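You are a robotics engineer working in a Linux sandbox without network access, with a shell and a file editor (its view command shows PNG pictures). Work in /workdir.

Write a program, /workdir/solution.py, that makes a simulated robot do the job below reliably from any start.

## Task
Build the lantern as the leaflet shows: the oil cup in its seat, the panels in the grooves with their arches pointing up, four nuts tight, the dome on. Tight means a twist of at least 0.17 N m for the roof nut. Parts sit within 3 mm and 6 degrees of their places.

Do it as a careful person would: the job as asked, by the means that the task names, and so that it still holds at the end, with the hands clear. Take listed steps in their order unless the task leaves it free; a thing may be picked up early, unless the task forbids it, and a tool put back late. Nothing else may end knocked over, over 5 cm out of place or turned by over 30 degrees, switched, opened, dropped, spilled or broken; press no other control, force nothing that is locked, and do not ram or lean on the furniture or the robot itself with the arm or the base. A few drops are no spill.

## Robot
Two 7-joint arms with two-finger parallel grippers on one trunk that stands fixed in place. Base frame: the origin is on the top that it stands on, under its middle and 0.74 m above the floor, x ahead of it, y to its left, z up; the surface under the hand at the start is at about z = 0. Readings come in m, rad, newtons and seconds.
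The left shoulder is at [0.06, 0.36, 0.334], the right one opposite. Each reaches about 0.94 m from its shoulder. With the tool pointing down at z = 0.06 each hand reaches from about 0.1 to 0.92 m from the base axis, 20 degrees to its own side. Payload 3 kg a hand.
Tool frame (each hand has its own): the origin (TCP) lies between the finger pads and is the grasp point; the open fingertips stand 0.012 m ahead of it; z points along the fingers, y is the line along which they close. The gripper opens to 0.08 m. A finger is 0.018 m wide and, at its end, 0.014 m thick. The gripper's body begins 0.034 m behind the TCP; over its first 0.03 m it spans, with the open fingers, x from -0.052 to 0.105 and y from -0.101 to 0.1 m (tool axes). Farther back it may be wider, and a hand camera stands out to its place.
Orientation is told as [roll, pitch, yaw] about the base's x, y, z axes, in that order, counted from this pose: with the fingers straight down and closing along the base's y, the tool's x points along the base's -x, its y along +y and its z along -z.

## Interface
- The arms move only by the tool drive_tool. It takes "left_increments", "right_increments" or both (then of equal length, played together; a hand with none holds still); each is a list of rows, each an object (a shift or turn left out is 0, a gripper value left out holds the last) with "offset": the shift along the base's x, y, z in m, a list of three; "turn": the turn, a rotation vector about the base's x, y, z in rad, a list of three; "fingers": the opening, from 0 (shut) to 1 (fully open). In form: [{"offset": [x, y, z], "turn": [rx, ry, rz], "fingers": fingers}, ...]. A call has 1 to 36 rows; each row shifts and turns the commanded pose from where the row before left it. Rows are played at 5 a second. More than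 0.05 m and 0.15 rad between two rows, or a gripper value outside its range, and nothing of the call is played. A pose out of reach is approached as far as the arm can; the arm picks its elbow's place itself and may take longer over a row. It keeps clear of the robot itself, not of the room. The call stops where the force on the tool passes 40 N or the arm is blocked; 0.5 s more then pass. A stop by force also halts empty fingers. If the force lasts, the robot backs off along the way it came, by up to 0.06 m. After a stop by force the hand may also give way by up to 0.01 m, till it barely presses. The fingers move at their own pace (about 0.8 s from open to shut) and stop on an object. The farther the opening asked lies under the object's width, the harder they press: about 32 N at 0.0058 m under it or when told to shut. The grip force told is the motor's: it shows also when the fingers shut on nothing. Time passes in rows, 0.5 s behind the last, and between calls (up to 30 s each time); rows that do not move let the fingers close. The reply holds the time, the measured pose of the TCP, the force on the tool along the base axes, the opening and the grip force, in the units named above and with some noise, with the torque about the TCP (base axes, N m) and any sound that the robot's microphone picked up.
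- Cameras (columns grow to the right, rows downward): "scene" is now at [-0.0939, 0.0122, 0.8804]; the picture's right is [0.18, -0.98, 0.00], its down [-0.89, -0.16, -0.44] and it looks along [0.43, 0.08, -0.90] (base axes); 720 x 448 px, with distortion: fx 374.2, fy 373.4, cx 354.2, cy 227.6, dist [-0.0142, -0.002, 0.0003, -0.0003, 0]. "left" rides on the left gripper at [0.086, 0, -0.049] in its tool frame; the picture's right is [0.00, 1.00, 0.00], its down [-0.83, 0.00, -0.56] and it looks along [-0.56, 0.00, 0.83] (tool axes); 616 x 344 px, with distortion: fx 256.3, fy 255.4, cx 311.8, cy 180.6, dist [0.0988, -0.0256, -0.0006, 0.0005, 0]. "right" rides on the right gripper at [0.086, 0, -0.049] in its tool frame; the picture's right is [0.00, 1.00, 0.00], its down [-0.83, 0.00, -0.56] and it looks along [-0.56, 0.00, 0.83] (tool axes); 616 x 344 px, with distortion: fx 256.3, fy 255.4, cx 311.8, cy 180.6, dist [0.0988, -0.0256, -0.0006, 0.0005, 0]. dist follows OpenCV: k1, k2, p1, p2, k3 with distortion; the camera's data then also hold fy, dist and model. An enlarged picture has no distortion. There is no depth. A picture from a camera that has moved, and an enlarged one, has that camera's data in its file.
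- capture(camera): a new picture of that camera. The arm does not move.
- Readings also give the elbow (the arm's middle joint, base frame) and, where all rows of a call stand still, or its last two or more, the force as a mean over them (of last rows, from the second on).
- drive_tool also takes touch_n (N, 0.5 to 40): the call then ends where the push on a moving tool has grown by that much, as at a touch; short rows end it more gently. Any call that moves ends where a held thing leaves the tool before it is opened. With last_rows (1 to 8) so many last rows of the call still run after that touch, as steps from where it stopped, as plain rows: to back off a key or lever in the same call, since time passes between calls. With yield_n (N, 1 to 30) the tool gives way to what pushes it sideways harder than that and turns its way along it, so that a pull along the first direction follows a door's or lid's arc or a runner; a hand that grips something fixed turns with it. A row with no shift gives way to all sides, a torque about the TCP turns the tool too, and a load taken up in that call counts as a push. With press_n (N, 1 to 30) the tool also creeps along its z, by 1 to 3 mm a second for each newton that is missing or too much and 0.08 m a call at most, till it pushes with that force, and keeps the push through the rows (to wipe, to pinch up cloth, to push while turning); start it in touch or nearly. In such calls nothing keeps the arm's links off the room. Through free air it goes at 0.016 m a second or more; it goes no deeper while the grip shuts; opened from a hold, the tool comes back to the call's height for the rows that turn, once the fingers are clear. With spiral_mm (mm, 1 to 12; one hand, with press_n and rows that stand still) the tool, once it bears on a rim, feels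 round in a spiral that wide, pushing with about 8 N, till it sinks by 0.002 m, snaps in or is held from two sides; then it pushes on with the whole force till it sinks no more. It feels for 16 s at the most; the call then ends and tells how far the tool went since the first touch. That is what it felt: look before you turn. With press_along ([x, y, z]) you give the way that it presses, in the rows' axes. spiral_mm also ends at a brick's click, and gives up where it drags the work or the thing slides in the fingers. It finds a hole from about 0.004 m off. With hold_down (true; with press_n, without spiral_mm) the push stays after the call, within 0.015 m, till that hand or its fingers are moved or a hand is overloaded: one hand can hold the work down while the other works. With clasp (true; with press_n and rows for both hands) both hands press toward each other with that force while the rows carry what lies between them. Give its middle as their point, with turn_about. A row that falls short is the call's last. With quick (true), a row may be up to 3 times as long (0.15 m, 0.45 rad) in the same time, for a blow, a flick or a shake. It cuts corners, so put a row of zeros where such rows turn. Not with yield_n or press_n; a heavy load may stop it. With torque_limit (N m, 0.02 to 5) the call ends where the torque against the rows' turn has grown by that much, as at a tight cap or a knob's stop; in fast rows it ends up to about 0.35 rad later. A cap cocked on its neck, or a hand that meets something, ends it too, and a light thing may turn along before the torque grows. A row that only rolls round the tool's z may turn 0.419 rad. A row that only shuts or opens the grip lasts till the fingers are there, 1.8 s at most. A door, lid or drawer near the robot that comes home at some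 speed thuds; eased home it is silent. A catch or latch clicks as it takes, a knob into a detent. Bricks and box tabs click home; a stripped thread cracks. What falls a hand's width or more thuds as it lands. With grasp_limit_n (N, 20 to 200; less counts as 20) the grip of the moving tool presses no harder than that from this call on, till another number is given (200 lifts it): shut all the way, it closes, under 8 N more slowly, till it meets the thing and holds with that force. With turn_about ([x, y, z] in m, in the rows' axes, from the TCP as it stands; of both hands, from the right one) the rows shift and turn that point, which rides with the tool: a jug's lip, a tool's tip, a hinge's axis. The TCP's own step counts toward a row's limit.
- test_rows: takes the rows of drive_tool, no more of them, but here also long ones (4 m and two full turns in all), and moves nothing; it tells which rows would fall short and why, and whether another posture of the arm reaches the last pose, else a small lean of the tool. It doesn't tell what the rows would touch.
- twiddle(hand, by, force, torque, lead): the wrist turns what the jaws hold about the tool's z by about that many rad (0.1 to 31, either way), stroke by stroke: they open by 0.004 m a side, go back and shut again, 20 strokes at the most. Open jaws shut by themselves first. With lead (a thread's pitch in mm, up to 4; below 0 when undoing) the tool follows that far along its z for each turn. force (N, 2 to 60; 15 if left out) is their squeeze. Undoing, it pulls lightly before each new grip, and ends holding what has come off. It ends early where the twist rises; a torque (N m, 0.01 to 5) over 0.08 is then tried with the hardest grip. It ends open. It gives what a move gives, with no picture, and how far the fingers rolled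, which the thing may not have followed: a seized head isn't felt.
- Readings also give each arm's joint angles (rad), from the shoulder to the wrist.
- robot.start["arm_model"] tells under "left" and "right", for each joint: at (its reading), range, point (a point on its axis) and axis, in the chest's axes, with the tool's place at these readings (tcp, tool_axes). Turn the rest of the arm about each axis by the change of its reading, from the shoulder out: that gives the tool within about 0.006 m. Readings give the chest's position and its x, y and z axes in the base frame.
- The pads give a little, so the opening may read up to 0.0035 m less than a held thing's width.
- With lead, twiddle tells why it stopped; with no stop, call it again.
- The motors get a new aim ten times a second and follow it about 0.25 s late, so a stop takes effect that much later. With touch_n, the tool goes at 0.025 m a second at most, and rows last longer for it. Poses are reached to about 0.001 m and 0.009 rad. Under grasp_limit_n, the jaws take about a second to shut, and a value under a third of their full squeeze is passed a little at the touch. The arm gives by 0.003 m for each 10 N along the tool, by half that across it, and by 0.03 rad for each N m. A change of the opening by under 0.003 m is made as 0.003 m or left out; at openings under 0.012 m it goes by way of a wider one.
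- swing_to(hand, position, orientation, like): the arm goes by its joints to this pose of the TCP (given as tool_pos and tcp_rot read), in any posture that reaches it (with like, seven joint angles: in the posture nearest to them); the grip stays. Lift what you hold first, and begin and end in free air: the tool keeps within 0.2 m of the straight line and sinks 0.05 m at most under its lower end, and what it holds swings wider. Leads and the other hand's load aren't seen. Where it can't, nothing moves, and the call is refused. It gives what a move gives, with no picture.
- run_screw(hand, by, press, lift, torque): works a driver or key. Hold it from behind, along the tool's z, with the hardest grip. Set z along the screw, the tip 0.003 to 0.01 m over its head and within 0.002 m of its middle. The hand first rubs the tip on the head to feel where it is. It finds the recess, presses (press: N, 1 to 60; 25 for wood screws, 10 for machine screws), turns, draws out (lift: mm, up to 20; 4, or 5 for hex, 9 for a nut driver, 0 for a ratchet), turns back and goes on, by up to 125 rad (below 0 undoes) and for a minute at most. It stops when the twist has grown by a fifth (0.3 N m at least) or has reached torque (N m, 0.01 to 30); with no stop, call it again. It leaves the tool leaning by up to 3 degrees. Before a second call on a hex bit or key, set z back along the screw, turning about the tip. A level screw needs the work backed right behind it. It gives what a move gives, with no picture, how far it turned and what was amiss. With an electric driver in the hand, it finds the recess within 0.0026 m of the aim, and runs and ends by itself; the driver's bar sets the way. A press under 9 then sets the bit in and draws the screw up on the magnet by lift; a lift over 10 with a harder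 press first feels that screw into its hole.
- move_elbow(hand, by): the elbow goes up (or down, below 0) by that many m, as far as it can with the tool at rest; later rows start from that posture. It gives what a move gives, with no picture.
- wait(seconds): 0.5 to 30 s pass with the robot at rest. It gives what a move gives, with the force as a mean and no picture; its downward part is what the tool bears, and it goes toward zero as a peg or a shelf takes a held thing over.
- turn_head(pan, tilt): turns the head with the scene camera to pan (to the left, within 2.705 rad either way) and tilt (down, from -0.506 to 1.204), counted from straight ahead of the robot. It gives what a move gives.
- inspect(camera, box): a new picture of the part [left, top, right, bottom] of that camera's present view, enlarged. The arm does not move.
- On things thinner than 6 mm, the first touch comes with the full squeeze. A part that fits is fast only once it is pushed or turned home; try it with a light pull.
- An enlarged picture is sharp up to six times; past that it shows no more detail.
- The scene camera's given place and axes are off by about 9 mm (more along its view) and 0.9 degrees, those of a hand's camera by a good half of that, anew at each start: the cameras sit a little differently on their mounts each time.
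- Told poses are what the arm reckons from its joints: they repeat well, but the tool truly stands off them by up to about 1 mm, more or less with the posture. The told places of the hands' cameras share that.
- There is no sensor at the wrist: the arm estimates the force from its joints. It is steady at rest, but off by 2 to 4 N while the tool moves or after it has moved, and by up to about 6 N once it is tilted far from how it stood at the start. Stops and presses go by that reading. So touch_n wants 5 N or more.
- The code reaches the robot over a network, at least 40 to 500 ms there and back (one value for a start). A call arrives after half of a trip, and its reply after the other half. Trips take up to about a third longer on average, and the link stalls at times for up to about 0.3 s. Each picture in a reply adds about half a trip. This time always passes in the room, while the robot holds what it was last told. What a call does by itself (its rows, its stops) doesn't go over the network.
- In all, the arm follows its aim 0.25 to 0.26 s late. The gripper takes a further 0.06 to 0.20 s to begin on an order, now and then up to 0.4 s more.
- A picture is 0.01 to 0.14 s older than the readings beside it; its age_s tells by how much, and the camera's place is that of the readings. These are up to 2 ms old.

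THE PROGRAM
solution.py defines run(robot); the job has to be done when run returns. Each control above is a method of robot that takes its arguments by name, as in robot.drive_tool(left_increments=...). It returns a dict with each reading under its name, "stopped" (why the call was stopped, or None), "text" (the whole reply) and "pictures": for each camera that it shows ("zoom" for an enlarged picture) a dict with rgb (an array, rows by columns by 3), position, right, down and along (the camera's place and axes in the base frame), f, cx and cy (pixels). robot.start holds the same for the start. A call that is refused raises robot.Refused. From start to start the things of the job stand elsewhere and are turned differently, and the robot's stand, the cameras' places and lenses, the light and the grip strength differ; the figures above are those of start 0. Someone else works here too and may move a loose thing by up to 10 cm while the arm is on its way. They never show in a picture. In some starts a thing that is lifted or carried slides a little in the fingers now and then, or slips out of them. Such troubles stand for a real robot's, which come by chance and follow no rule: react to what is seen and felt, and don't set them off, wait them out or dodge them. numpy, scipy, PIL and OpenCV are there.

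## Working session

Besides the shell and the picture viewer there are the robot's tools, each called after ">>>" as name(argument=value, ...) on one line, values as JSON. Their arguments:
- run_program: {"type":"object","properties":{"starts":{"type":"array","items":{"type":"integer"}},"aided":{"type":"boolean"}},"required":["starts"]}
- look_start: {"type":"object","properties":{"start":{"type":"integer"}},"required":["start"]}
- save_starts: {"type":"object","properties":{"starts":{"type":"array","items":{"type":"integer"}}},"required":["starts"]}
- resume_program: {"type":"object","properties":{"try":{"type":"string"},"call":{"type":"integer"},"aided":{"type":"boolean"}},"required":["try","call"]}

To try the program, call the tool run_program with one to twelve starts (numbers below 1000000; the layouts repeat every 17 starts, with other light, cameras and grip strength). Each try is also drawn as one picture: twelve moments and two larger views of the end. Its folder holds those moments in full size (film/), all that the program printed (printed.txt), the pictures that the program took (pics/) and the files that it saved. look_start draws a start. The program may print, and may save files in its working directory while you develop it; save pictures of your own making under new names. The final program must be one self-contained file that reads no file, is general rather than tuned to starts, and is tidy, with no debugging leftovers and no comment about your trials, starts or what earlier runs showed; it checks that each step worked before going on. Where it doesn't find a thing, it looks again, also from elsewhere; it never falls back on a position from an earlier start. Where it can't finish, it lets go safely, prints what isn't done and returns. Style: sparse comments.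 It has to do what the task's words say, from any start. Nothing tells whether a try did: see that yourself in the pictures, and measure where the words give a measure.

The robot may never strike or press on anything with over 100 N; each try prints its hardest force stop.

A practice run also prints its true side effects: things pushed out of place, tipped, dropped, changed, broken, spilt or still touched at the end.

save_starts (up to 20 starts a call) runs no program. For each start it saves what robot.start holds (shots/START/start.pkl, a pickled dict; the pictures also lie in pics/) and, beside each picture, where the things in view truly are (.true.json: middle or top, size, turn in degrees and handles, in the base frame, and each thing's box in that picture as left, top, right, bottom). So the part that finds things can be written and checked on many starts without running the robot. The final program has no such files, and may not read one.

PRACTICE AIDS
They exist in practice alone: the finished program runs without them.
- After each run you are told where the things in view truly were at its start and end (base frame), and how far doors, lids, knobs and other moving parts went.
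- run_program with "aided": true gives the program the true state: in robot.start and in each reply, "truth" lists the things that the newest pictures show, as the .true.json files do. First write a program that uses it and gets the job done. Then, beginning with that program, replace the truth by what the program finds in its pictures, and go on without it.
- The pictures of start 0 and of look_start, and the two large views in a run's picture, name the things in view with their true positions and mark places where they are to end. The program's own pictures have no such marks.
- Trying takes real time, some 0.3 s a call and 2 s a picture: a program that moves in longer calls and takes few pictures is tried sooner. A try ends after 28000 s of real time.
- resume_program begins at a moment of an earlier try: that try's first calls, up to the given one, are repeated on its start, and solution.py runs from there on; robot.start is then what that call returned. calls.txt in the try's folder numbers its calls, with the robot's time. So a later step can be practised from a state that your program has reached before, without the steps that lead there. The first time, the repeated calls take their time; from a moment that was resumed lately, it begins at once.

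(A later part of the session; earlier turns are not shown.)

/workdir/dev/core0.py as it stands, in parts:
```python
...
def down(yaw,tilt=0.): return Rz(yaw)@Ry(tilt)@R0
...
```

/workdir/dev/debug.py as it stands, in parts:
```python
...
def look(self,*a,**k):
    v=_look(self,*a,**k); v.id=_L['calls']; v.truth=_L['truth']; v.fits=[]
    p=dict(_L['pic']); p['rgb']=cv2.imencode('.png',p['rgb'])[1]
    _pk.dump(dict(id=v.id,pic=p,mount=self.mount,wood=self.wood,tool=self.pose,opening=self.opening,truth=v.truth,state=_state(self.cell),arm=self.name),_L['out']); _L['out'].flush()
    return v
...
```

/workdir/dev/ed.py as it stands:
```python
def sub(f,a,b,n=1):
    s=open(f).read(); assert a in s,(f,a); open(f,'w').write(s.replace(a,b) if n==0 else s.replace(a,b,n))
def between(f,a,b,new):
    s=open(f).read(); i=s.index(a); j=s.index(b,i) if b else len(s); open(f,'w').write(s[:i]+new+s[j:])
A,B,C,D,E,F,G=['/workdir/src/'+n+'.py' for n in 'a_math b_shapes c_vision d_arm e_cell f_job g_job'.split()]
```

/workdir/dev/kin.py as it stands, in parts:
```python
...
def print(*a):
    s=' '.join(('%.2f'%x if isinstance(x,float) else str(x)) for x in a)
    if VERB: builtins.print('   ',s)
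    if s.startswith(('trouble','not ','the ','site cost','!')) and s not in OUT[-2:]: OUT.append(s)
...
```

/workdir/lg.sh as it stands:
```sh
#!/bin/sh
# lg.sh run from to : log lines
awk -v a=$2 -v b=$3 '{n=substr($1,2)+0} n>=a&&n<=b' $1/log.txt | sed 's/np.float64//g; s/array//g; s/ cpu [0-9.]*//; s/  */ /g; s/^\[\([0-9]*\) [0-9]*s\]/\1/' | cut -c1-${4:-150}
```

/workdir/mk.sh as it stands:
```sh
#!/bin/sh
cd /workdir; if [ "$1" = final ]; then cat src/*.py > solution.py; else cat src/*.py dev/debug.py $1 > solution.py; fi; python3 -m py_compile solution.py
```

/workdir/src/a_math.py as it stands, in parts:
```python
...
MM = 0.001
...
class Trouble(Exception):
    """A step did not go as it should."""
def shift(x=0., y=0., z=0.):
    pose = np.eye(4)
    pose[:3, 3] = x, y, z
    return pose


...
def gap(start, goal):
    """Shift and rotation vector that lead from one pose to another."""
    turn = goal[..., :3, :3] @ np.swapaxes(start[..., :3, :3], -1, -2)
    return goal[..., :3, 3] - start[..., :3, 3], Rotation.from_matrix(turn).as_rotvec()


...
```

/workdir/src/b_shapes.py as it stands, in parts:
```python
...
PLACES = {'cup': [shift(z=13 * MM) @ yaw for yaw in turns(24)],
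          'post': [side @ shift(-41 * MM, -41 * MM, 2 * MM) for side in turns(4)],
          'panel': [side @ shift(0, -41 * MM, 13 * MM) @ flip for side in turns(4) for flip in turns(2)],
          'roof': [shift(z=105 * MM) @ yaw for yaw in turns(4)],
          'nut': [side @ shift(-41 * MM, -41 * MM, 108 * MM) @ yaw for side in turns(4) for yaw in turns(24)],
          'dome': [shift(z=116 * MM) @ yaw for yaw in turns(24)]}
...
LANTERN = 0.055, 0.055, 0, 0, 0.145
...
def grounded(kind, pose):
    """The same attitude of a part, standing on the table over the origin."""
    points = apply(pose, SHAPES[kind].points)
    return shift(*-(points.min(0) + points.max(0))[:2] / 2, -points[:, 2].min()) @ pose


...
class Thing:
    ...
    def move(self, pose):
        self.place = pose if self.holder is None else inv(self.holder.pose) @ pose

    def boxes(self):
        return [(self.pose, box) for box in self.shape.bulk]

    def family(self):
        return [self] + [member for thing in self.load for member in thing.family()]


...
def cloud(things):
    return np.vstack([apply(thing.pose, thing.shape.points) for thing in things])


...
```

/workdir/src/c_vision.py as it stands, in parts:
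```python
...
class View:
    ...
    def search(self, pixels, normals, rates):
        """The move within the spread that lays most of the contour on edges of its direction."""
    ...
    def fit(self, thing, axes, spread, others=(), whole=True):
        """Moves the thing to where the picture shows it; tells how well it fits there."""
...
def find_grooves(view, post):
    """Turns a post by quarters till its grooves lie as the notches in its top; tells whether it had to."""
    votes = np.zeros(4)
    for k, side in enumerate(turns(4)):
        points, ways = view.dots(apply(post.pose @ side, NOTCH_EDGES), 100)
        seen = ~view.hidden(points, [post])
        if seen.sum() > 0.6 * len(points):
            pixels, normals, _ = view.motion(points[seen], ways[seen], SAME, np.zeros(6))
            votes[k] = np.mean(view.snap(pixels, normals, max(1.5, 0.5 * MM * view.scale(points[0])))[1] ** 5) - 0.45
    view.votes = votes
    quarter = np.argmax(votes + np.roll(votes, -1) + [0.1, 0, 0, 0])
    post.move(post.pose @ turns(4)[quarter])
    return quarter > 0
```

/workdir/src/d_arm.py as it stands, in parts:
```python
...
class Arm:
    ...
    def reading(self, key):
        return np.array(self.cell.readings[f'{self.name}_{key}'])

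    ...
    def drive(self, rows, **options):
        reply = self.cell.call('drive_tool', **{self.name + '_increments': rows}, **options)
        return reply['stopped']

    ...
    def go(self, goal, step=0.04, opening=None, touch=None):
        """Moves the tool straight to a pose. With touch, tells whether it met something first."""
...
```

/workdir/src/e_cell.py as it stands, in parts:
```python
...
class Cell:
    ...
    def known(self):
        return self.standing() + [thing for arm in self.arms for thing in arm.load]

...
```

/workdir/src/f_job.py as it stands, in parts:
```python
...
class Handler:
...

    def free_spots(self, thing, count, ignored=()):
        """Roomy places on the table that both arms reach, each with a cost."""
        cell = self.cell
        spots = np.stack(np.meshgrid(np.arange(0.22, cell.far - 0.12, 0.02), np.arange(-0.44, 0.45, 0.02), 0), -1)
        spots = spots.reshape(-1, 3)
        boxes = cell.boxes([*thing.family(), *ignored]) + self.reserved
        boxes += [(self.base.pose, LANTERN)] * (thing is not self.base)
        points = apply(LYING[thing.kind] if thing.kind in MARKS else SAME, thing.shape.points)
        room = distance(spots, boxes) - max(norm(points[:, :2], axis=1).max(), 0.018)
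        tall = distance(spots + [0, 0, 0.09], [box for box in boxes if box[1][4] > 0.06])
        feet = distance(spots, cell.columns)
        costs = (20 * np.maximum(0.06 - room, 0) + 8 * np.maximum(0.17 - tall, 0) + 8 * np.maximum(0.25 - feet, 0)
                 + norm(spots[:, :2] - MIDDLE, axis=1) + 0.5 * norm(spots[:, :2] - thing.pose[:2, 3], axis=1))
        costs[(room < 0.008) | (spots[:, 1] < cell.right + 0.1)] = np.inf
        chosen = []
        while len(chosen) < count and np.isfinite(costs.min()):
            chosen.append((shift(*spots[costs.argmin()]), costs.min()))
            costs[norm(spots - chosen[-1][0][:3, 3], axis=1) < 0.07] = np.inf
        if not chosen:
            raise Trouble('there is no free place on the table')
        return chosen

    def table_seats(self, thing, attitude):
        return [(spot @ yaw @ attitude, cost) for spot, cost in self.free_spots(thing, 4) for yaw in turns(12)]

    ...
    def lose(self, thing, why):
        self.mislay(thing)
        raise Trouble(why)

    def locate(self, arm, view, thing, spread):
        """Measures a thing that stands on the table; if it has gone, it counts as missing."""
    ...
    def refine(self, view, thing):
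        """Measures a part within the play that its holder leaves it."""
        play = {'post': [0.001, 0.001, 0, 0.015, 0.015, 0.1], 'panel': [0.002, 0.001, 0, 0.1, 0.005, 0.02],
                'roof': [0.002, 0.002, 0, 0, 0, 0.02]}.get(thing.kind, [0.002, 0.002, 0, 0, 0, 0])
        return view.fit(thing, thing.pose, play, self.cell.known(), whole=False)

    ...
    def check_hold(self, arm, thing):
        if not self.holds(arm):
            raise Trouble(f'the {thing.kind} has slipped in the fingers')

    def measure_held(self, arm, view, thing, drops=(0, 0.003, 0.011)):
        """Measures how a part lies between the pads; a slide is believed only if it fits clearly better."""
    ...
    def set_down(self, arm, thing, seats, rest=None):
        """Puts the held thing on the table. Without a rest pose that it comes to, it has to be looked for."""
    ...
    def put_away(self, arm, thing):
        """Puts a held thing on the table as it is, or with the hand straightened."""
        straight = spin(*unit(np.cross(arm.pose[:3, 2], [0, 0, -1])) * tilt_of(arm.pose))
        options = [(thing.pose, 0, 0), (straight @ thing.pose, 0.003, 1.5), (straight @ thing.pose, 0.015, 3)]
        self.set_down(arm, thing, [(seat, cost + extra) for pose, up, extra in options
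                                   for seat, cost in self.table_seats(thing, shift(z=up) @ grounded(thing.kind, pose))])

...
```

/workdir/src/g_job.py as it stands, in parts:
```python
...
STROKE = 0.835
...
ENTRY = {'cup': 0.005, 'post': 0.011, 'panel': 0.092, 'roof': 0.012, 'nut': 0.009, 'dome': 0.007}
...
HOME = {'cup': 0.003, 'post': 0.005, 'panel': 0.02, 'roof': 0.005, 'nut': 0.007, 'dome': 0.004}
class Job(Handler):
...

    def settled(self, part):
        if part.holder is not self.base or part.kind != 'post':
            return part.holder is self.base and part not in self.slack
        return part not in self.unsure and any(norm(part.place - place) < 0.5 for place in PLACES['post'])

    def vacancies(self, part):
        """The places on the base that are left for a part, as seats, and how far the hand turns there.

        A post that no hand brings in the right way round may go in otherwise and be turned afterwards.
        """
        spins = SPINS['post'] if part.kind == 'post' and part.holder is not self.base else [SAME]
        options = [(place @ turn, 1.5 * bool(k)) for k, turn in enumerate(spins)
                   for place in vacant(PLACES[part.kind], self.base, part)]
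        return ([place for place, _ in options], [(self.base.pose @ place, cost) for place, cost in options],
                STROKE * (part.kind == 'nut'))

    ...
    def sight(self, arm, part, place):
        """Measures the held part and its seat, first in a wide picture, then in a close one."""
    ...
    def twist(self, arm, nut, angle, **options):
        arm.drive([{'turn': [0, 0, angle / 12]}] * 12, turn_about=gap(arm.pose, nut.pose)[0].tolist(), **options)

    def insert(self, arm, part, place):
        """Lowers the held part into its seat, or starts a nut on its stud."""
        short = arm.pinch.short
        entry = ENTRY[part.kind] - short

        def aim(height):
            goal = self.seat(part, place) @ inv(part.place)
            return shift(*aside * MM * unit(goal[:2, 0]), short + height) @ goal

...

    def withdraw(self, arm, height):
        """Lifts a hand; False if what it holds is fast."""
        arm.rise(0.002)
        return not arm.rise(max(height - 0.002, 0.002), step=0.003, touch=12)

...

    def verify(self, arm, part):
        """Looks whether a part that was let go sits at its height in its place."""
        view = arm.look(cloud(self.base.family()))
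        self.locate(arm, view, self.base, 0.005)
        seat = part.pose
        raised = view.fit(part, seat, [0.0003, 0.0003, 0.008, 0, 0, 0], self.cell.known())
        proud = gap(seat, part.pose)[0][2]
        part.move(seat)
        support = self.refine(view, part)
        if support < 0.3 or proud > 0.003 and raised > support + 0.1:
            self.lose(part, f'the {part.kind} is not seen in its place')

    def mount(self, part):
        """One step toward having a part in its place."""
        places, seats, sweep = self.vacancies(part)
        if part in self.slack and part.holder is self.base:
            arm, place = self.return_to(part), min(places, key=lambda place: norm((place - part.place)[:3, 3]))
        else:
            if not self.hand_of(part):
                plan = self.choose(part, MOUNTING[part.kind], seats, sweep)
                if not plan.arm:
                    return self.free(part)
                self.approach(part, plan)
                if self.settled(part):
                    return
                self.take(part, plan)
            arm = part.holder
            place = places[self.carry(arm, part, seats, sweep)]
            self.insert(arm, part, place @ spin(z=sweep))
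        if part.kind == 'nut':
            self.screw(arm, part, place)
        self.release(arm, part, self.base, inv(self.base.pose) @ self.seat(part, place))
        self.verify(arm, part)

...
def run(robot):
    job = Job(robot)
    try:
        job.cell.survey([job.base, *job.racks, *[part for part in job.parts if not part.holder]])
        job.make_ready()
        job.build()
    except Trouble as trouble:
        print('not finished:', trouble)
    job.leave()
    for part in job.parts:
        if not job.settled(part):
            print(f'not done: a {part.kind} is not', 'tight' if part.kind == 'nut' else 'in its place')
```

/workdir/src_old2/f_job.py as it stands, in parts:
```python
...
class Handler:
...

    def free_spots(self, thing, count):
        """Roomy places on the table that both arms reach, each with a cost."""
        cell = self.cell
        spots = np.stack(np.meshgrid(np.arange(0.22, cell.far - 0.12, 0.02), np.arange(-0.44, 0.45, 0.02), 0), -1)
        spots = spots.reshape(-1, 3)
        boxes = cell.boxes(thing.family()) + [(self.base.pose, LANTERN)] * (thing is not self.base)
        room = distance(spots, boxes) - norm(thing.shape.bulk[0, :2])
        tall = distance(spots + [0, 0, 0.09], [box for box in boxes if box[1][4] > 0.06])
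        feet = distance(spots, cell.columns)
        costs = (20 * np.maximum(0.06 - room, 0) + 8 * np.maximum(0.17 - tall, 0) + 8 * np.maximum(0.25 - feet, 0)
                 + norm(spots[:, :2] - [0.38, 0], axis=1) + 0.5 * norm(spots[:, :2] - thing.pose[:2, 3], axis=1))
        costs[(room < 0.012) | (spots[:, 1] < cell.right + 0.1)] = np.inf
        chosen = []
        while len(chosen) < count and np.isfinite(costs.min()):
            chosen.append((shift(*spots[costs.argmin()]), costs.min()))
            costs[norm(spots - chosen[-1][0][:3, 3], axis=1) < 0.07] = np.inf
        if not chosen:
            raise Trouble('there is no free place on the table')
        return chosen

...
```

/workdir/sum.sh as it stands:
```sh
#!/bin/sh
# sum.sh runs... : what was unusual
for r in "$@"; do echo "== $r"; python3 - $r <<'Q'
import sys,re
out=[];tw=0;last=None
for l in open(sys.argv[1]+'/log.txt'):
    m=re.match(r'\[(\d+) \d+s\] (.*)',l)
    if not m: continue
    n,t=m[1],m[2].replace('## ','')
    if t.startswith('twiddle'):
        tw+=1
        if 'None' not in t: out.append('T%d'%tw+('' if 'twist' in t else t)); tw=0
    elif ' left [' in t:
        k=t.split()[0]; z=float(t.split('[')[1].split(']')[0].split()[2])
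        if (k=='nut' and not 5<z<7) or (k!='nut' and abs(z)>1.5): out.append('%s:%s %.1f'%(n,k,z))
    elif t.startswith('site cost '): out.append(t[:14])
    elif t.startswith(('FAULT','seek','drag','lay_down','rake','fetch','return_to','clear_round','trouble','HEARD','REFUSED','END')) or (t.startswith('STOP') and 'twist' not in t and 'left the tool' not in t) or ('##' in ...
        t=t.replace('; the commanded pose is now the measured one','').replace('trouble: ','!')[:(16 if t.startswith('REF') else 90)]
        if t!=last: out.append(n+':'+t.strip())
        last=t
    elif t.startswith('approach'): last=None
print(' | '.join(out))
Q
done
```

```bash
cd /workdir; cat > /tmp/e.py <<'E'
exec(open('/workdir/dev/ed.py').read())
sub(C,"** 5) - 0.45","** 5) - 0.6"); sub(C,"    view.votes = votes\n","")
between(G,"    def settled(self","    def vacancies",'''    def settled(self, part):
        if part.holder is not self.base or part in self.slack or part.kind == 'post' and part in self.unsure:
            return False
        ways, angles = (norm(vectors, axis=1) for vectors in gap(part.place, np.array(PLACES[part.kind])))
        return bool(np.any((ways < 0.007) & (angles < 0.5)))

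''')
sub(G,"1.5 * bool(k)","3 * bool(k)")
between(G,"    def insert(self","    def withdraw",'''    def feel(self, arm):
        arm.drive([{}] * 3, press_n=8, press_along=[0, 0, -1], spiral_mm=4)

    def insert(self, arm, part, place):
        """Lowers the held part into its seat, or starts a nut on its stud; on a rim it feels for the way in."""
        short = arm.pinch.short
        entry = ENTRY[part.kind] - short

        def aim(height):
            return shift(z=short + height) @ self.seat(part, place) @ inv(part.place)

        def left():
            return gap(aim(0), arm.pose)[0][2]

        view = arm.look(cloud(self.base.family() + [part]))
        self.measure_held(arm, view, part)
        self.locate(arm, view, self.base, 0.012)
        for _ in range(3):
            arm.go(aim(entry + 0.012), step=0.03)
            self.sight(arm, part, place)
            for height in (0.008, 0.005, 0.002):
                arm.go(aim(entry + height))
            if part.kind == 'nut':
                arm.go(aim(0.004), step=0.002, touch=6)
                self.twist(arm, part, -2 * STROKE, press_n=5, press_along=[0, 0, -1])
            elif part.kind == 'panel':
                if arm.go(aim(entry - 0.008), step=0.002, touch=6):
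                    self.feel(arm)
                if 0.006 < left() < entry - 0.004:
                    arm.go(aim(0.006), step=0.005, touch=8)
            if part.kind != 'nut' and left() < ENTRY['roof'] + 0.004:
                arm.go(aim(0 if short else -0.004), step=0.002, touch=6)
            print(part.kind, 'left', (gap(aim(0), arm.pose)[0] / MM).round(1), arm.reading('contact_force'))
            if part.kind != 'panel' and left() > HOME[part.kind] - 0.0005:
                self.feel(arm)
                print(part.kind, 'felt', (gap(aim(0), arm.pose)[0] / MM).round(1), arm.reading('contact_force'))
            self.check_hold(arm, part)
            if left() < HOME[part.kind]:
                return
            if part.kind == 'nut':
                self.twist(arm, part, 2 * STROKE)
            if not self.withdraw(arm, entry + 0.012 - left()):
                return
        raise Trouble(f'the {part.kind} does not go into its place')

''')
sub(F,"    def table_seats(self, thing, attitude):\n        return [(spot @ yaw @ attitude, cost) for spot, cost in self.free_spots(thing, 4)","    def table_seats(self, thing, attitude, count=4):\n        return [(spot @ yaw @ attitude, cost) for spot, cost in self.free_spots(thing, count)")
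sub(F,"""        self.set_down(arm, thing, [(seat, cost + extra) for pose, up, extra in options
                                   for seat, cost in self.table_seats(thing, shift(z=up) @ grounded(thing.kind, pose))])""",
"""        seats = [(seat, cost + extra) for pose, up, extra in options
                 for seat, cost in self.table_seats(thing, shift(z=up) @ grounded(thing.kind, pose), 14)]
        self.set_down(arm, thing, seats)""")
sub(F,"def free_spots(self, thing, count, ignored=()):","def free_spots(self, thing, count):")
sub(F,"cell.boxes([*thing.family(), *ignored])","cell.boxes(thing.family())")
sub(F,'"""Roomy places on the table that both arms reach, each with a cost."""','"""Roomy places in the middle part of the table, each with a cost."""')
sub(F,"""        boxes += [(self.base.pose, LANTERN)] * (thing is not self.base)""","""        boxes.append((self.base.pose, LANTERN))""")
E
python3 /tmp/e.py; grep -n "1062\|1063\|^\[6[0-3][0-9] " runs/034_start1/log.txt | grep -v "fit v6[01].* panel\*" | cut -c1-160 | tail -22; ./lg.sh runs/034_start1 1256 1270
```

```text
683:[617 966s] ## panel left [ 0.2  0.  40.4] [-0.9  0.8 -1.4]
684:[621 970s]   fit v621 panel* 0.74 mv [-0.7 -0.2 -0.1] [-0.2  0.5 -0.1] err [ 0.8  0.6 -1.7] 0.2 tilt 1.1/2
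685:[621 970s]   fit v621 panel* 0.68 mv [0.  0.  2.8] [-0. -0.  0.] err [ 1.   0.7 -1.8] 0.4 tilt 0.5/2
686:[621 970s]   fit v621 panel* 0.71 mv [-0.4 -0.  -0. ] [-0.1  0.3 -0.1] err [ 0.9  0.7 -1.9] 0.3 tilt 0.8/2
687:[621 970s]   fit v621 panel* 0.36 mv [ 0.  -0.   4.4] [-0. -0.  0.] err [ 1.   0.7 -8.2] 0.4 tilt 0.5/2
688:[621 970s]   fit v621 panel* 0.45 mv [-1.3 -0.8 -0.2] [-0.6  0.9 -0.1] err [ 0.4  0.3 -8.5] 0.2 tilt 1.6/2
689:[621 970s]   fit v621 base 0.67 mv [-0.  -0.2  0. ] [0. 0. 0.] err [-0.5 -0.3 -0. ] 0.4 tilt 0.0/0
690:[622 970s]   fit v622 panel* 0.63 mv [0.4 0.  0.1] [ 0.1 -0.2 -0.2] err [ 0.1  0.5 -1.6] 0.0 tilt 0.9/2
691:[622 970s]   fit v622 base 0.59 mv [0.1 0.1 0. ] [0. 0. 0.] err [-0.4 -0.2 -0. ] 0.4 tilt 0.0/0
692:[622 970s]   fit v622 post 0.61 mv [ 0.2 -0.1 -0. ] [ 0.  -0.3  0.2] err [-1.4  0.9 -0.5] 1.5 tilt 1.4/0
693:[622 970s]   fit v622 post 0.78 mv [-0.   0.1  0. ] [ 0.2 -0.  -0. ] err [ 0.2 -0.5 -0.5] 0.9 tilt 1.1/0
694:[628 982s] ## panel left [-0.4  0.4  0.3] [-1.2 -0.2 -0.4]
695:[628 982s] release right panel base 
696:[632 986s]   fit v632 base 0.51 mv [ 0.1 -0.3  0. ] [0.  0.  0.2] err [-0.3 -0.5 -0. ] 0.6 tilt 0.0/0
697:[632 986s]   fit v632 panel 0.29 mv [0. 0. 0.] [ 0.  0. -0.] err [ 2.8  1.4 -0.5] -4.3 tilt 0.0/3
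698:[632 986s]   fit v632 panel 0.39 mv [-1.7  1.  -0. ] [-0.3  0.1  1.2] err [ 1.2  2.7 -0.5] -3.1 tilt 0.4/3
699:[632 986s] choose ('panel', 1.93, 'left', array([ 0.07, -0.43, -0.22,  2.79, -0.36,  0.89, -0.9 ]), 'pinch 0 tilt 12') cpu 1.4
700:[632 986s] approach panel 
701:[636 997s]   fit v636 panel rack 0.66 mv [2.2 1.9 0. ] [ 0.   0.  -0.3] err [ 3.   3.5 -0. ] 0.2 tilt 0.0/0
702:[638 999s]   fit v638 panel 0.66 mv [-0.2 -1.2  0. ] [-0.2  0.4 -0. ] err [2.2 1.8 0.5] 0.2 tilt 0.4/3
703:[638 999s] take panel 
1164:[1063 1635s] ## panel left [ 0.2  0.2 40. ] [0.  3.9 0.4]
1256 ## panel left [ 0. 0.1 40.7] [-1. 3.7 -0.2]
1260 fit v1260 panel* 0.79 mv [0.4 0.3 0. ] [ 0. -0.1 0. ] err [ 0.9 -2. -0.5] -0.2 tilt 0.4/1
1260 fit v1260 panel* 0.59 mv [ 0. -0. 3.2] [ 0. -0. 0.] err [ 0.6 -2.2 -0.3] -0.2 tilt 0.4/1
1260 fit v1260 panel* 0.81 mv [ 0.3 0.4 -0. ] [ 0.1 -0.1 -0. ] err [ 0.8 -1.9 -0.3] -0.2 tilt 0.5/1
1260 fit v1260 panel* 0.40 mv [0. 0. 4.] [ 0. -0. 0.] err [ 0.6 -2.2 -7.5] -0.2 tilt 0.4/1
1260 fit v1260 panel* 0.57 mv [ 0.2 0.6 -0. ] [ 0.2 0. -0.1] err [ 0.7 -1.8 -7.5] -0.3 tilt 0.6/1
1260 fit v1260 base 0.65 mv [ 0.1 -0.1 0. ] [ 0. 0. -0.3] err [ 1.5 -1.8 -0. ] 0.5 tilt 0.0/0
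1261 fit v1261 panel* 0.77 mv [ 0.1 -0.1 0.1] [-0.1 0. -0. ] err [ 1. -2. -0.3] -0.2 tilt 0.4/1
1261 fit v1261 base 0.57 mv [ 0.2 -0. -0. ] [0. 0. 0.3] err [ 1.7 -1.8 -0. ] 0.9 tilt 0.0/0
1261 fit v1261 post 0.73 mv [-0.1 -0.3 0. ] [-0. 0.1 -0. ] err [ 0.7 -0.4 -0.5] 0.9 tilt 0.4/0
1261 fit v1261 post 0.59 mv [0.1 0.3 0. ] [ 0.3 0.1 -0.6] err [ 0.2 -0.2 -0.6] 8.5 tilt 0.9/0
1267 ## panel left [ 0.4 0.3 -0.6] [-1.1 4. -1.7]
1267 release left panel base 
```

```bash
cd /workdir; python3 - <<'E'
import re,glob,collections
D=collections.defaultdict(list)
for run in glob.glob('runs/03[234]_start*'):
    L=open(run+'/log.txt').read().split('\n')
    for i,l in enumerate(L):
        m=re.search(r'release \w+ (\w+) base',l)
        if m:
            s=[re.search(r'fit v(\d+) %s (\S+) mv \[(.*?)\]'%m[1],x) for x in L[i+2:i+4]]
            if all(s): D[m[1]].append((float(s[1][2]),float(s[0][2]),float(s[0][3].split()[2]),run[5:]+':'+s[0][1]))
for k,v in D.items():
    v.sort(); print(k,len(v),v[:7],'med',v[len(v)//2][0],'proud range',min(x[2] for x in v),max(x[2] for x in v))
E
```

```text
cup 12 [(0.55, 0.65, -1.0, '034_start6:342'), (0.6, 0.65, -0.8, '034_start14:168'), (0.62, 0.62, -0.2, '034_start8:383'), (0.62, 0.66, -1.1, '033_start14:177'), (0.64, 0.68, -1.9, '032_start5:172'), (0.65, 0.69, -1.1, '034_start0:231'), (0.66, 0.67, -0.2, '034_start15:211')] med 0.66 proud range -2.0 0.1
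post 44 [(0.51, 0.48, -1.2, '034_start14:243'), (0.53, 0.52, -0.8, '034_start14:195'), (0.6, 0.6, -0.9, '033_start9:213'), (0.64, 0.62, -1.1, '033_start9:297'), (0.64, 0.64, 0.2, '034_start6:597'), (0.64, 0.65, -0.5, '032_start5:245'), (0.66, 0.61, -1.5, '034_start1:235')] med 0.74 proud range -1.6 1.2
panel 41 [(0.25, 0.25, 7.1, '034_start1:1078'), (0.39, 0.29, 0.0, '034_start1:632'), (0.49, 0.28, -7.4, '034_start6:752'), (0.76, 0.73, 4.4, '034_start14:340'), (0.77, 0.76, 5.5, '034_start14:314'), (0.82, 0.44, 0.1, '034_start1:1271'), (0.82, 0.76, 6.8, '034_start14:365')] med 0.9 proud range -7.4 7.1
roof 6 [(0.64, 0.71, 0.5, '034_start15:438'), (0.66, 0.72, 0.5, '032_start4:420'), (0.68, 0.69, 0.1, '034_start14:415'), (0.73, 0.73, -0.1, '034_start1:1314'), (0.76, 0.76, 0.0, '034_start0:514'), (0.8, 0.81, -0.3, '032_start3:402')] med 0.73 proud range -0.3 0.5
nut 27 [(0.21, 0.17, -7.8, '032_start3:722'), (0.5, 0.39, 2.5, '034_start1:1486'), (0.52, 0.43, -0.1, '034_start0:692'), (0.52, 0.47, 1.0, '032_start4:626'), (0.54, 0.52, 0.2, '034_start15:588'), (0.54, 0.53, 0.6, '034_start14:519'), (0.57, 0.52, -1.3, '032_start4:577')] med 0.6 proud range -7.8 2.8
dome 5 [(0.59, 0.59, -0.3, '032_start4:650'), (0.62, 0.62, -0.2, '034_start15:662'), (0.62, 0.62, 0.6, '034_start0:768'), (0.64, 0.64, 0.3, '034_start14:714'), (0.65, 0.64, -0.2, '034_start1:1794')] med 0.62 proud range -0.3 0.6
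```

```bash
cd /workdir; cat > /tmp/e.py <<'E'
exec(open('/workdir/dev/ed.py').read())
sub(G,"""        ways, angles = (norm(vectors, axis=1) for vectors in gap(part.place, np.array(PLACES[part.kind])))
        return bool(np.any((ways < 0.007) & (angles < 0.5)))""","""        ways, angles = gap(part.place, np.array(PLACES[part.kind]))
        return np.any(np.all(np.abs(ways) < [0.007, 0.007, 0.003], 1) & (norm(angles, axis=1) < 0.5))""")
between(G,"    def verify(self","    def mount(self",'''    def verify(self, arm, part):
        """Looks whether a part that was let go sits in its place, or has stuck on its way down."""
        view = arm.look(cloud(self.base.family()), 0.015)
        self.locate(arm, view, self.base, 0.005)
        seat = part.pose
        tried = [(self.refine(view, part), part.pose)]
        for height in np.arange(0.007, max(arm.pinch.short, 0.02) if part.kind == 'panel' else 0.01, 0.008):
            part.move(shift(z=height) @ seat)
            tried.append((view.fit(part, seat, [0.0003, 0.0003, 0.004, 0, 0, 0], self.cell.known()) - 0.1, part.pose))
        support, pose = max(tried, key=lambda entry: entry[0])
        part.move(pose)
        if support < (0.55 if part.kind == 'panel' else 0.3):
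            self.lose(part, f'the {part.kind} is not seen in its place')

''')
sub(G,"        if part in self.slack and part.holder is self.base:","        if part.kind == 'nut' and part.holder is self.base:")
sub(G,"""            print(f'not done: a {part.kind} is not', 'tight' if part.kind == 'nut' else 'in its place')""",
"""            loose = part.kind == 'nut' and part.holder is job.base
            print(f'not done: a {part.kind} is not', 'tight' if loose else 'in its place')""")
sub('sum.sh',"    elif t.startswith('site cost ')","    elif ' felt [' in t: out.append('felt %s'%t.split('[')[1].split(']')[0].split()[2])\n    elif t.startswith('site cost ')")
sub('sum.sh',"'left the tool' not in t)","'left the tool' not in t and 'it sank' not in t)")
E
python3 /tmp/e.py; timeout 560 python3 dev/kin.py 1 6 8 0 14 15 2 3
```

```text
6 OK 75s 500 !moved nut [0.21 0.08] | !anyhow | !moved nut [0.15 0.27] | !moved nut [0.51 0.14] | !moved nut [0.32 0.27] | !moved nut [ 0.31 -0.17]
1 OK 132s 447 !drag [-4. -6.] | !moved nut [0.1 0.1] | !dear post 5.91
8 OK 61s 498 !moved nut [ 0.2  -0.23] | !anyhow | !moved nut [ 0.39 -0.39] | !moved nut [ 0.36 -0.45] | !moved nut [ 0.48 -0.13] | !moved nut [0.55 0.08] | !moved nut [ 0.35 -0.18] | !dear cup 4.24 | !dear post 4.50
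0 OK 65s 432 !moved nut [0.26 0.01] | !anyhow | !moved nut [ 0.48 -0.21]
15 OK 54s 432 !anyhow | !moved nut [ 0.47 -0.25] | !moved nut [ 0.4  -0.19]
14 OK 147s 430 !drag [10.  9.] | !moved nut [ 0.34 -0.52] | !dear post 3.50
2 OK 52s 443 !anyhow | !moved nut [ 0.26 -0.43] | !moved nut [ 0.45 -0.16] | !moved nut [ 0.51 -0.09]
3 OK 42s 414 !moved nut [ 0.48 -0.41]
```

```bash
cd /workdir; python3 dev/kin.py -v 1 | grep -v "^    post left\|left \[\|twiddle\|site" | cut -c1-120 | tail -24; ./mk.sh
```

```text
    approach nut right 4.46 tilt 31 [0.1  0.1  0.01]
    !moved nut [0.1 0.1]
    approach nut right 3.85 tilt 31 [0.2  0.19 0.01]
    approach nut left 4.67 tilt 49 [ 0.47 -0.1   0.01]
    approach nut right 4.72 tilt 31 [0.27 0.15 0.01]
    approach nut left 4.13 tilt 31 [0.28 0.04 0.01]
    approach cup left 0.79 tilt 12 [ 0.39  0.23 -0.  ]
    approach post left 1.65 tilt 24 [0.21 0.6  0.01]
    approach post left 2.42 tilt 24 [0.22 0.55 0.01]
    approach post left 3.06 tilt 46 [0.22 0.5  0.01]
    approach post left 5.91 tilt 36 [0.23 0.45 0.01]
    !dear post 5.91
    approach post left 0.55 tilt 0 [0.51 0.26 0.  ]
    approach panel right 2.03 tilt 12 [0.32 0.39 0.01]
    approach panel left 2.29 tilt 12 [0.36 0.41 0.01]
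    approach panel left 1.72 tilt 12 [0.39 0.43 0.01]
    approach panel left 1.09 tilt 0 [0.43 0.45 0.01]
    approach roof left 0.42 tilt 0 [0.42 0.05 0.  ]
    approach nut left 1.21 tilt 0 [0.28 0.02 0.  ]
    approach nut left 0.70 tilt 0 [ 0.34 -0.08  0.  ]
    approach nut left 0.87 tilt 0 [ 0.36 -0.18  0.  ]
    approach nut right 1.31 tilt 0 [0.28 0.12 0.  ]
    approach dome left 0.59 tilt 0 [0.5  0.17 0.  ]
1 OK 127s 447 !drag [-4. -6.] | !moved nut [0.1 0.1] | !dear post 5.91
```

>>> run_program(starts=[52,57,59,53,54,55], aided=true)

```text
start 52: the program ran to its end; ended at 1307 s after 654 calls; force stops 1, the hardest at 40 N; side effects: none; picture: runs/037_start52/film.png
truly, at the start (base frame, m): lantern base middle [0.611, 0.323, 0.009], turned -41.0 degrees; oil cup middle [0.39, 0.227, 0.013], turned 31.0 degrees; lantern roof middle [0.424, 0.047, 0.009], turned -91.0 degrees; grooved post middle [0.207, 0.602, 0.064], turned -80.0 degrees; pierced panel middle [0.325, 0.388, 0.052], turned -58.0 degrees; grooved post middle [0.216, 0.551, 0.064], turned -80.0 degrees; pierced panel middle [0.359, 0.409, 0.052], turned -58.0 degrees; pierced panel middle [0.393, 0.43, 0.052], turned -58.0 degrees; pierced panel middle [0.427, 0.451, 0.052], turned -58.0 degrees; lantern dome middle [0.5, 0.173, 0.039], turned -172.0 degrees; roof nut middle [0.46, -0.103, 0.012], turned -175.0 degrees; roof nut middle [0.274, 0.168, 0.012], turned 99.0 degrees; roof nut middle [0.22, 0.192, 0.012], turned 13.0 degrees; roof nut middle [0.087, 0.101, 0.012], turned -175.0 degrees; panel rack middle [0.374, 0.419, 0.011], turned -58.0 degrees; lantern leaflet middle [0.622, -0.238, 0.133], turned -92.0 degrees
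truly, at the end (base frame, m): lantern base middle [0.571, 0.27, 0.009], turned -47.0 degrees; oil cup middle [0.572, 0.27, 0.026], turned 30.0 degrees; lantern roof middle [0.57, 0.271, 0.114], turned -136.0 degrees; grooved post middle [0.573, 0.329, 0.06], turned -139.0 degrees; pierced panel middle [0.599, 0.241, 0.059], turned -137.0 degrees; grooved post middle [0.629, 0.269, 0.06], turned 130.0 degrees; pierced panel middle [0.541, 0.242, 0.059], turned -46.0 degrees; grooved post middle [0.569, 0.212, 0.06], turned 40.0 degrees; pierced panel middle [0.543, 0.3, 0.059], turned 44.0 degrees; grooved post middle [0.513, 0.272, 0.06], turned -50.0 degrees; pierced panel middle [0.6, 0.299, 0.059], turned -46.0 degrees; lantern dome middle [0.571, 0.271, 0.155], turned 7.0 degrees; roof nut middle [0.629, 0.269, 0.125], turned -66.0 degrees; roof nut middle [0.569, 0.212, 0.126], turned 11.0 degrees; roof nut middle [0.573, 0.329, 0.126], turned 22.0 degrees; roof nut middle [0.513, 0.272, 0.126], turned -170.0 degrees

start 57: the program ran to its end; ended at 1737 s after 838 calls; force stops 0; side effects: none; picture: runs/037_start57/film.png
truly, at the start (base frame, m): lantern base middle [0.467, 0.321, 0.009], turned 147.0 degrees; oil cup middle [0.407, -0.131, 0.013], turned 87.0 degrees; lantern roof middle [0.351, 0.092, 0.009], turned -42.0 degrees; pierced panel middle [0.317, 0.542, 0.052], turned -117.0 degrees; grooved post middle [0.211, 0.635, 0.064], turned -78.0 degrees; pierced panel middle [0.353, 0.524, 0.052], turned -117.0 degrees; grooved post middle [0.222, 0.584, 0.064], turned -78.0 degrees; pierced panel middle [0.388, 0.506, 0.052], turned -117.0 degrees; grooved post middle [0.233, 0.533, 0.064], turned -78.0 degrees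; pierced panel middle [0.424, 0.488, 0.052], turned -117.0 degrees; lantern dome middle [0.147, 0.161, 0.039], turned -93.0 degrees; roof nut middle [0.31, 0.256, 0.012], turned -145.0 degrees; roof nut middle [0.524, 0.147, 0.012], turned 39.0 degrees; roof nut middle [0.168, 0.273, 0.012], turned 17.0 degrees; roof nut middle [0.201, 0.09, 0.012], turned 125.0 degrees; lantern leaflet middle [0.573, -0.124, 0.133], turned -88.0 degrees
truly, at the end (base frame, m): lantern base middle [0.462, 0.316, 0.009], turned 150.0 degrees; lantern roof middle [0.462, 0.316, 0.114], turned 61.0 degrees; grooved post middle [0.447, 0.371, 0.06], turned -123.0 degrees; pierced panel middle [0.483, 0.352, 0.059], turned 151.0 degrees; grooved post middle [0.477, 0.26, 0.06], turned 60.0 degrees; pierced panel middle [0.442, 0.28, 0.059], turned 151.0 degrees; grooved post middle [0.406, 0.3, 0.06], turned -33.0 degrees; pierced panel middle [0.426, 0.336, 0.059], turned -119.0 degrees; lantern dome middle [0.463, 0.317, 0.155], turned -33.0 degrees; roof nut middle [0.407, 0.3, 0.126], turned 168.0 degrees; roof nut middle [0.477, 0.261, 0.126], turned 77.0 degrees; roof nut middle [0.518, 0.331, 0.126], turned -82.0 degrees; roof nut middle [0.447, 0.372, 0.125], turned 83.0 degrees

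start 59: the program ran to its end; ended at 1876 s after 989 calls; force stops 0; side effects: none; picture: runs/037_start59/film.png
truly, at the start (base frame, m): lantern base middle [0.354, 0.011, 0.009], turned -28.0 degrees; lantern roof middle [0.596, -0.147, 0.009], turned 100.0 degrees; grooved post middle [0.212, 0.265, 0.064], turned -120.0 degrees; pierced panel middle [0.344, 0.226, 0.052], turned -94.0 degrees; grooved post middle [0.186, 0.221, 0.064], turned -120.0 degrees; pierced panel middle [0.384, 0.223, 0.052], turned -94.0 degrees; grooved post middle [0.16, 0.176, 0.064], turned -120.0 degrees; pierced panel middle [0.424, 0.221, 0.052], turned -94.0 degrees; grooved post middle [0.134, 0.131, 0.064], turned -120.0 degrees; pierced panel middle [0.463, 0.218, 0.052], turned -94.0 degrees; lantern dome middle [0.279, -0.246, 0.039], turned 98.0 degrees; roof nut middle [0.383, -0.407, 0.012], turned -91.0 degrees; roof nut middle [0.367, -0.463, 0.012], turned -60.0 degrees; roof nut middle [0.193, -0.229, 0.012], turned -176.0 degrees; roof nut middle [0.485, -0.141, 0.012], turned -72.0 degrees; panel rack middle [0.402, 0.222, 0.011], turned -94.0 degrees
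truly, at the end (base frame, m): lantern base middle [0.346, 0.005, 0.009], turned -22.0 degrees; lantern roof middle [0.346, 0.004, 0.114], turned -22.0 degrees; grooved post middle [0.323, 0.058, 0.06], turned -116.0 degrees; grooved post middle [0.292, -0.018, 0.06], turned -25.0 degrees; grooved post middle [0.369, -0.048, 0.06], turned 64.0 degrees; pierced panel middle [0.361, 0.043, 0.059], turned 159.0 degrees; grooved post middle [0.399, 0.028, 0.06], turned 155.0 degrees; pierced panel middle [0.308, 0.021, 0.059], turned -111.0 degrees; lantern dome middle [0.347, 0.004, 0.155], turned 61.0 degrees; roof nut middle [0.399, 0.028, 0.125], turned -150.0 degrees; roof nut middle [0.323, 0.058, 0.125], turned 16.0 degrees; roof nut middle [0.369, -0.048, 0.125], turned -113.0 degrees; roof nut middle [0.292, -0.018, 0.125], turned 134.0 degrees

start 53: the program ran to its end; ended at 4815 s after 1622 calls; force stops 0; side effects: none; picture: runs/037_start53/film.png
truly, at the start (base frame, m): lantern base middle [0.37, 0.021, 0.009], turned -120.0 degrees; oil cup middle [0.232, 0.004, 0.013], turned -139.0 degrees; lantern roof middle [0.147, -0.131, 0.009], turned 147.0 degrees; grooved post middle [0.207, 0.276, 0.064], turned -87.0 degrees; pierced panel middle [0.399, 0.226, 0.052], turned -101.0 degrees; grooved post middle [0.21, 0.224, 0.064], turned -87.0 degrees; pierced panel middle [0.438, 0.219, 0.052], turned -101.0 degrees; grooved post middle [0.213, 0.172, 0.064], turned -87.0 degrees; pierced panel middle [0.478, 0.211, 0.052], turned -101.0 degrees; grooved post middle [0.215, 0.12, 0.064], turned -87.0 degrees; pierced panel middle [0.517, 0.203, 0.052], turned -101.0 degrees; lantern dome middle [0.261, -0.355, 0.039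], turned 115.0 degrees; roof nut middle [0.439, -0.155, 0.012], turned -175.0 degrees; roof nut middle [0.375, -0.227, 0.012], turned 148.0 degrees; roof nut middle [0.25, -0.445, 0.012], turned -139.0 degrees; roof nut middle [0.259, -0.171, 0.012], turned -44.0 degrees
truly, at the end (base frame, m): lantern base middle [0.372, 0.018, 0.009], turned -119.0 degrees; lantern roof middle [0.372, 0.018, 0.114], turned 152.0 degrees; grooved post middle [0.356, 0.074, 0.06], turned -120.0 degrees; pierced panel middle [0.392, 0.055, 0.059], turned -28.0 degrees; grooved post middle [0.388, -0.038, 0.06], turned 58.0 degrees; pierced panel middle [0.409, -0.001, 0.059], turned -118.0 degrees; grooved post middle [0.428, 0.034, 0.06], turned 148.0 degrees; pierced panel middle [0.336, 0.038, 0.059], turned 62.0 degrees; grooved post middle [0.317, 0.002, 0.06], turned -33.0 degrees; pierced panel middle [0.353, -0.018, 0.059], turned 152.0 degrees; lantern dome middle [0.343, -0.062, 0.039], turned 41.0 degrees; roof nut middle [0.388, -0.038, 0.125], turned 23.0 degrees; roof nut middle [0.317, 0.002, 0.125], turned 160.0 degrees; roof nut middle [0.428, 0.034, 0.125], turned 126.0 degrees; roof nut middle [0.356, 0.074, 0.125], turned -102.0 degrees
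[1617] not finished: too many troubles in one step
[1622] not done: a dome is not in its place

start 54: the program ran to its end; ended at 1674 s after 789 calls; force stops 0; side effects: none; picture: runs/037_start54/film.png
truly, at the start (base frame, m): lantern base middle [0.314, 0.006, 0.009], turned 80.0 degrees; oil cup middle [0.253, -0.341, 0.013], turned 7.0 degrees; lantern roof middle [0.534, -0.056, 0.009], turned -90.0 degrees; grooved post middle [0.231, 0.311, 0.064], turned -112.0 degrees; pierced panel middle [0.302, 0.27, 0.052], turned -91.0 degrees; grooved post middle [0.211, 0.262, 0.064], turned -112.0 degrees; pierced panel middle [0.342, 0.27, 0.052], turned -91.0 degrees; grooved post middle [0.192, 0.214, 0.064], turned -112.0 degrees; pierced panel middle [0.382, 0.269, 0.052], turned -91.0 degrees; grooved post middle [0.172, 0.166, 0.064], turned -112.0 degrees; pierced panel middle [0.422, 0.269, 0.052], turned -91.0 degrees; lantern dome middle [0.439, -0.507, 0.039], turned 62.0 degrees; roof nut middle [0.472, -0.418, 0.012], turned -160.0 degrees; roof nut middle [0.271, -0.201, 0.012], turned 26.0 degrees; roof nut middle [0.397, -0.161, 0.012], turned 119.0 degrees; roof nut middle [0.358, -0.229, 0.012], turned 151.0 degrees
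truly, at the end (base frame, m): lantern base middle [0.305, 0.012, 0.009], turned 79.0 degrees; lantern roof middle [0.305, 0.011, 0.114], turned 170.0 degrees; grooved post middle [0.273, 0.059, 0.06], turned -105.0 degrees; pierced panel middle [0.298, -0.028, 0.059], turned 170.0 degrees; grooved post middle [0.337, -0.036, 0.06], turned 76.0 degrees; pierced panel middle [0.265, 0.019, 0.059], turned -100.0 degrees; grooved post middle [0.353, 0.044, 0.06], turned 167.0 degrees; pierced panel middle [0.346, 0.004, 0.059], turned -101.0 degrees; grooved post middle [0.257, -0.021, 0.06], turned -14.0 degrees; lantern dome middle [0.304, 0.012, 0.155], turned -9.0 degrees; roof nut middle [0.353, 0.044, 0.125], turned 33.0 degrees; roof nut middle [0.337, -0.036, 0.125], turned 76.0 degrees; roof nut middle [0.273, 0.059, 0.125], turned 91.0 degrees; roof nut middle [0.258, -0.021, 0.126], turned -19.0 degrees

start 55: the program ran to its end; ended at 1466 s after 668 calls; force stops 0; side effects: none; picture: runs/037_start55/film.png
truly, at the start (base frame, m): lantern base middle [0.302, 0.08, 0.009], turned -31.0 degrees; oil cup middle [0.405, -0.207, 0.013], turned 143.0 degrees; lantern roof middle [0.333, -0.1, 0.009], turned -173.0 degrees; grooved post middle [0.264, 0.371, 0.064], turned -114.0 degrees; pierced panel middle [0.466, 0.288, 0.052], turned -104.0 degrees; grooved post middle [0.243, 0.323, 0.064], turned -114.0 degrees; pierced panel middle [0.505, 0.279, 0.052], turned -104.0 degrees; grooved post middle [0.223, 0.275, 0.064], turned -114.0 degrees; pierced panel middle [0.544, 0.269, 0.052], turned -104.0 degrees; grooved post middle [0.202, 0.228, 0.064], turned -114.0 degrees; pierced panel middle [0.583, 0.26, 0.052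], turned -104.0 degrees; lantern dome middle [0.533, 0.002, 0.039], turned -57.0 degrees; roof nut middle [0.322, -0.227, 0.012], turned 19.0 degrees; roof nut middle [0.402, -0.391, 0.012], turned -52.0 degrees; roof nut middle [0.232, -0.091, 0.012], turned 19.0 degrees; roof nut middle [0.179, 0.044, 0.012], turned -130.0 degrees
truly, at the end (base frame, m): lantern base middle [0.296, 0.078, 0.009], turned -28.0 degrees; lantern roof middle [0.296, 0.078, 0.114], turned -117.0 degrees; grooved post middle [0.241, 0.061, 0.06], turned -31.0 degrees; pierced panel middle [0.26, 0.098, 0.059], turned 64.0 degrees; grooved post middle [0.351, 0.096, 0.06], turned 149.0 degrees; pierced panel middle [0.315, 0.115, 0.059], turned 153.0 degrees; grooved post middle [0.278, 0.134, 0.06], turned -121.0 degrees; pierced panel middle [0.277, 0.042, 0.059], turned 153.0 degrees; grooved post middle [0.313, 0.023, 0.06], turned 60.0 degrees; pierced panel middle [0.332, 0.06, 0.059], turned -117.0 degrees; lantern dome middle [0.297, 0.078, 0.155], turned 140.0 degrees; roof nut middle [0.241, 0.061, 0.126], turned 161.0 degrees; roof nut middle [0.278, 0.134, 0.125], turned -75.0 degrees; roof nut middle [0.351, 0.096, 0.125], turned -5.0 degrees; roof nut middle [0.313, 0.024, 0.126], turned 173.0 degrees
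```

```bash
cd /workdir; ./sum.sh runs/037_start*
```

```text
== runs/037_start52
37:drag | 50:lay_down nut | 250:post -3.7 | 273:post -2.3 | 416:STOP drive_tool stopped in row 1 (left hand): the force on the tool passed its limit at 40 | felt 4.4 | T5 | 501:nut 7.0 | felt 5.1 | T5 | T4 | 599:nut 7.0 | felt 6.7 | T4 | 654:END cpu 190.503459074
== runs/037_start53
46:lay_down nut | 46:fetch nut | 69:seek nut | 148:lay_down nut | felt 3.2 | 574:return_to nut | 683:return_to nut | T96 | 813:nut 7.3 | felt 6.4 | T26 | 926:nut 11.1 | felt 9.2 | 992:STOP twiddle the jaws are shut, and hold nothing | T17twiddle the jaws are shut, and hold nothing | 996:!the nut is not seen in its place | 999:seek nut | 1015:lay_down nut | 1015:fetch nut | 1039:seek nut | 1057:lay_down nut | felt 3.2 | 1229:return_to nut | T36 | T14 | 1348:HEARD swing_to thud | 1348:!stopped (left hand): the held thing left the tool | 1352:seek dome | 1373:!the dome is not where it was | 1376:seek dome | 1397:!the dome is not where it was | 1400:seek dome | 1421:!the dome is not where it was | 1424:seek dome | 1445:!the dome is not where it was | 1448:seek dome | 1468:!the dome is not where it was | 1471:seek dome | 1494:!the dome is not where it was | 1497:seek dome | 1518:!the dome is not where it was | 1521:seek dome | 1543:!the dome is not where it was | 1546:seek dome | 1570:!the dome is not where it was | 1573:seek dome | 1594:!the dome is not where it was | 1597:seek dome | 1617:!the dome is not where it was | 1617:not finished: too many troubles in one step | 1622:not done: a dome is not in its place | 1622:END cpu 349.145549537
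== runs/037_start54
43:lay_down nut | 48:!the nut is not where it was | 51:seek nut | 70:lay_down nut | 70:fetch nut | 92:seek nut | 143:REFUSED swing_to | 152:lay_down nut | 242:post 11.1 | felt -0.1 | T5 | 518:nut 7.0 | felt 4.2 | T6 | felt 4.5 | T5 | felt 5.4 | 624:!the left hand fell short of its goal | 627:return_to nut | 633:!the nut is not in its place in the base | 636:seek nut | 672:return_to nut | T23 | 768:REFUSED swing_to | 787:END cpu 178.391003468
== runs/037_start55
45:lay_down nut | 62:!the nut has slipped in the fingers | 67:seek nut | 130:lay_down nut | 324:panel -2.9 | felt 3.4 | T5 | T5 | T5 | felt 4.5 | T6 | 668:END cpu 115.642547266
== runs/037_start57
38:lay_down nut | 57:lay_down nut | 57:fetch nut | 57:lay_down nut | 57:fetch nut | 57:lay_down nut | 57:fetch nut | 78:seek nut | 135:lay_down nut | 135:fetch nut | 135:lay_down nut | 135:fetch nut | 155:lay_down nut | 155:fetch nut | 155:lay_down nut | 155:fetch nut | 178:cup 2.6 | felt -4.9 | 252:post 7.5 | felt -2.9 | felt 3.8 | T5 | 457:lay_down nut | 457:fetch nut | 457:lay_down nut | 457:fetch nut | 457:clear_round nut | 478:lay_down nut | 478:fetch nut | 478:REFUSED swing_to | 500:seek nut | felt 4.3 | T5 | T5 | felt 4.9 | T4 | 690:!the nut is not seen in its place | 693:seek nut | 788:return_to nut | T1 | 835:END cpu 254.290002326
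== runs/037_start59
23:lay_down nut | 44:lay_down nut | 44:fetch nut | 69:seek nut | 88:lay_down nut | 88:fetch nut | 112:seek nut | 132:lay_down nut | 166:!the nut cannot be made out in the fingers | 177:seek nut | 217:lay_down nut | 268:!stopped (left hand): the held thing left the tool | 273:seek nut | 290:lay_down nut | 303:!stopped (left hand): the held thing left the tool | 308:seek nut | 472:!the panel rack is not where it was | 485:!the panel is not in its place in the panel rack | 488:seek panel | 573:!stopped (right hand): the held thing left the tool | 577:seek panel | 630:panel -1.6 | 701:!stopped in row 2 (right hand): the held thing left the tool | 706:seek nut | 726:lay_down nut | 786:nut 5.0 | T5 | T5 | 883:nut 3.7 | T5 | felt 6.4 | T4 | 982:dome -1.9 | 989:END cpu 258.120748001
```

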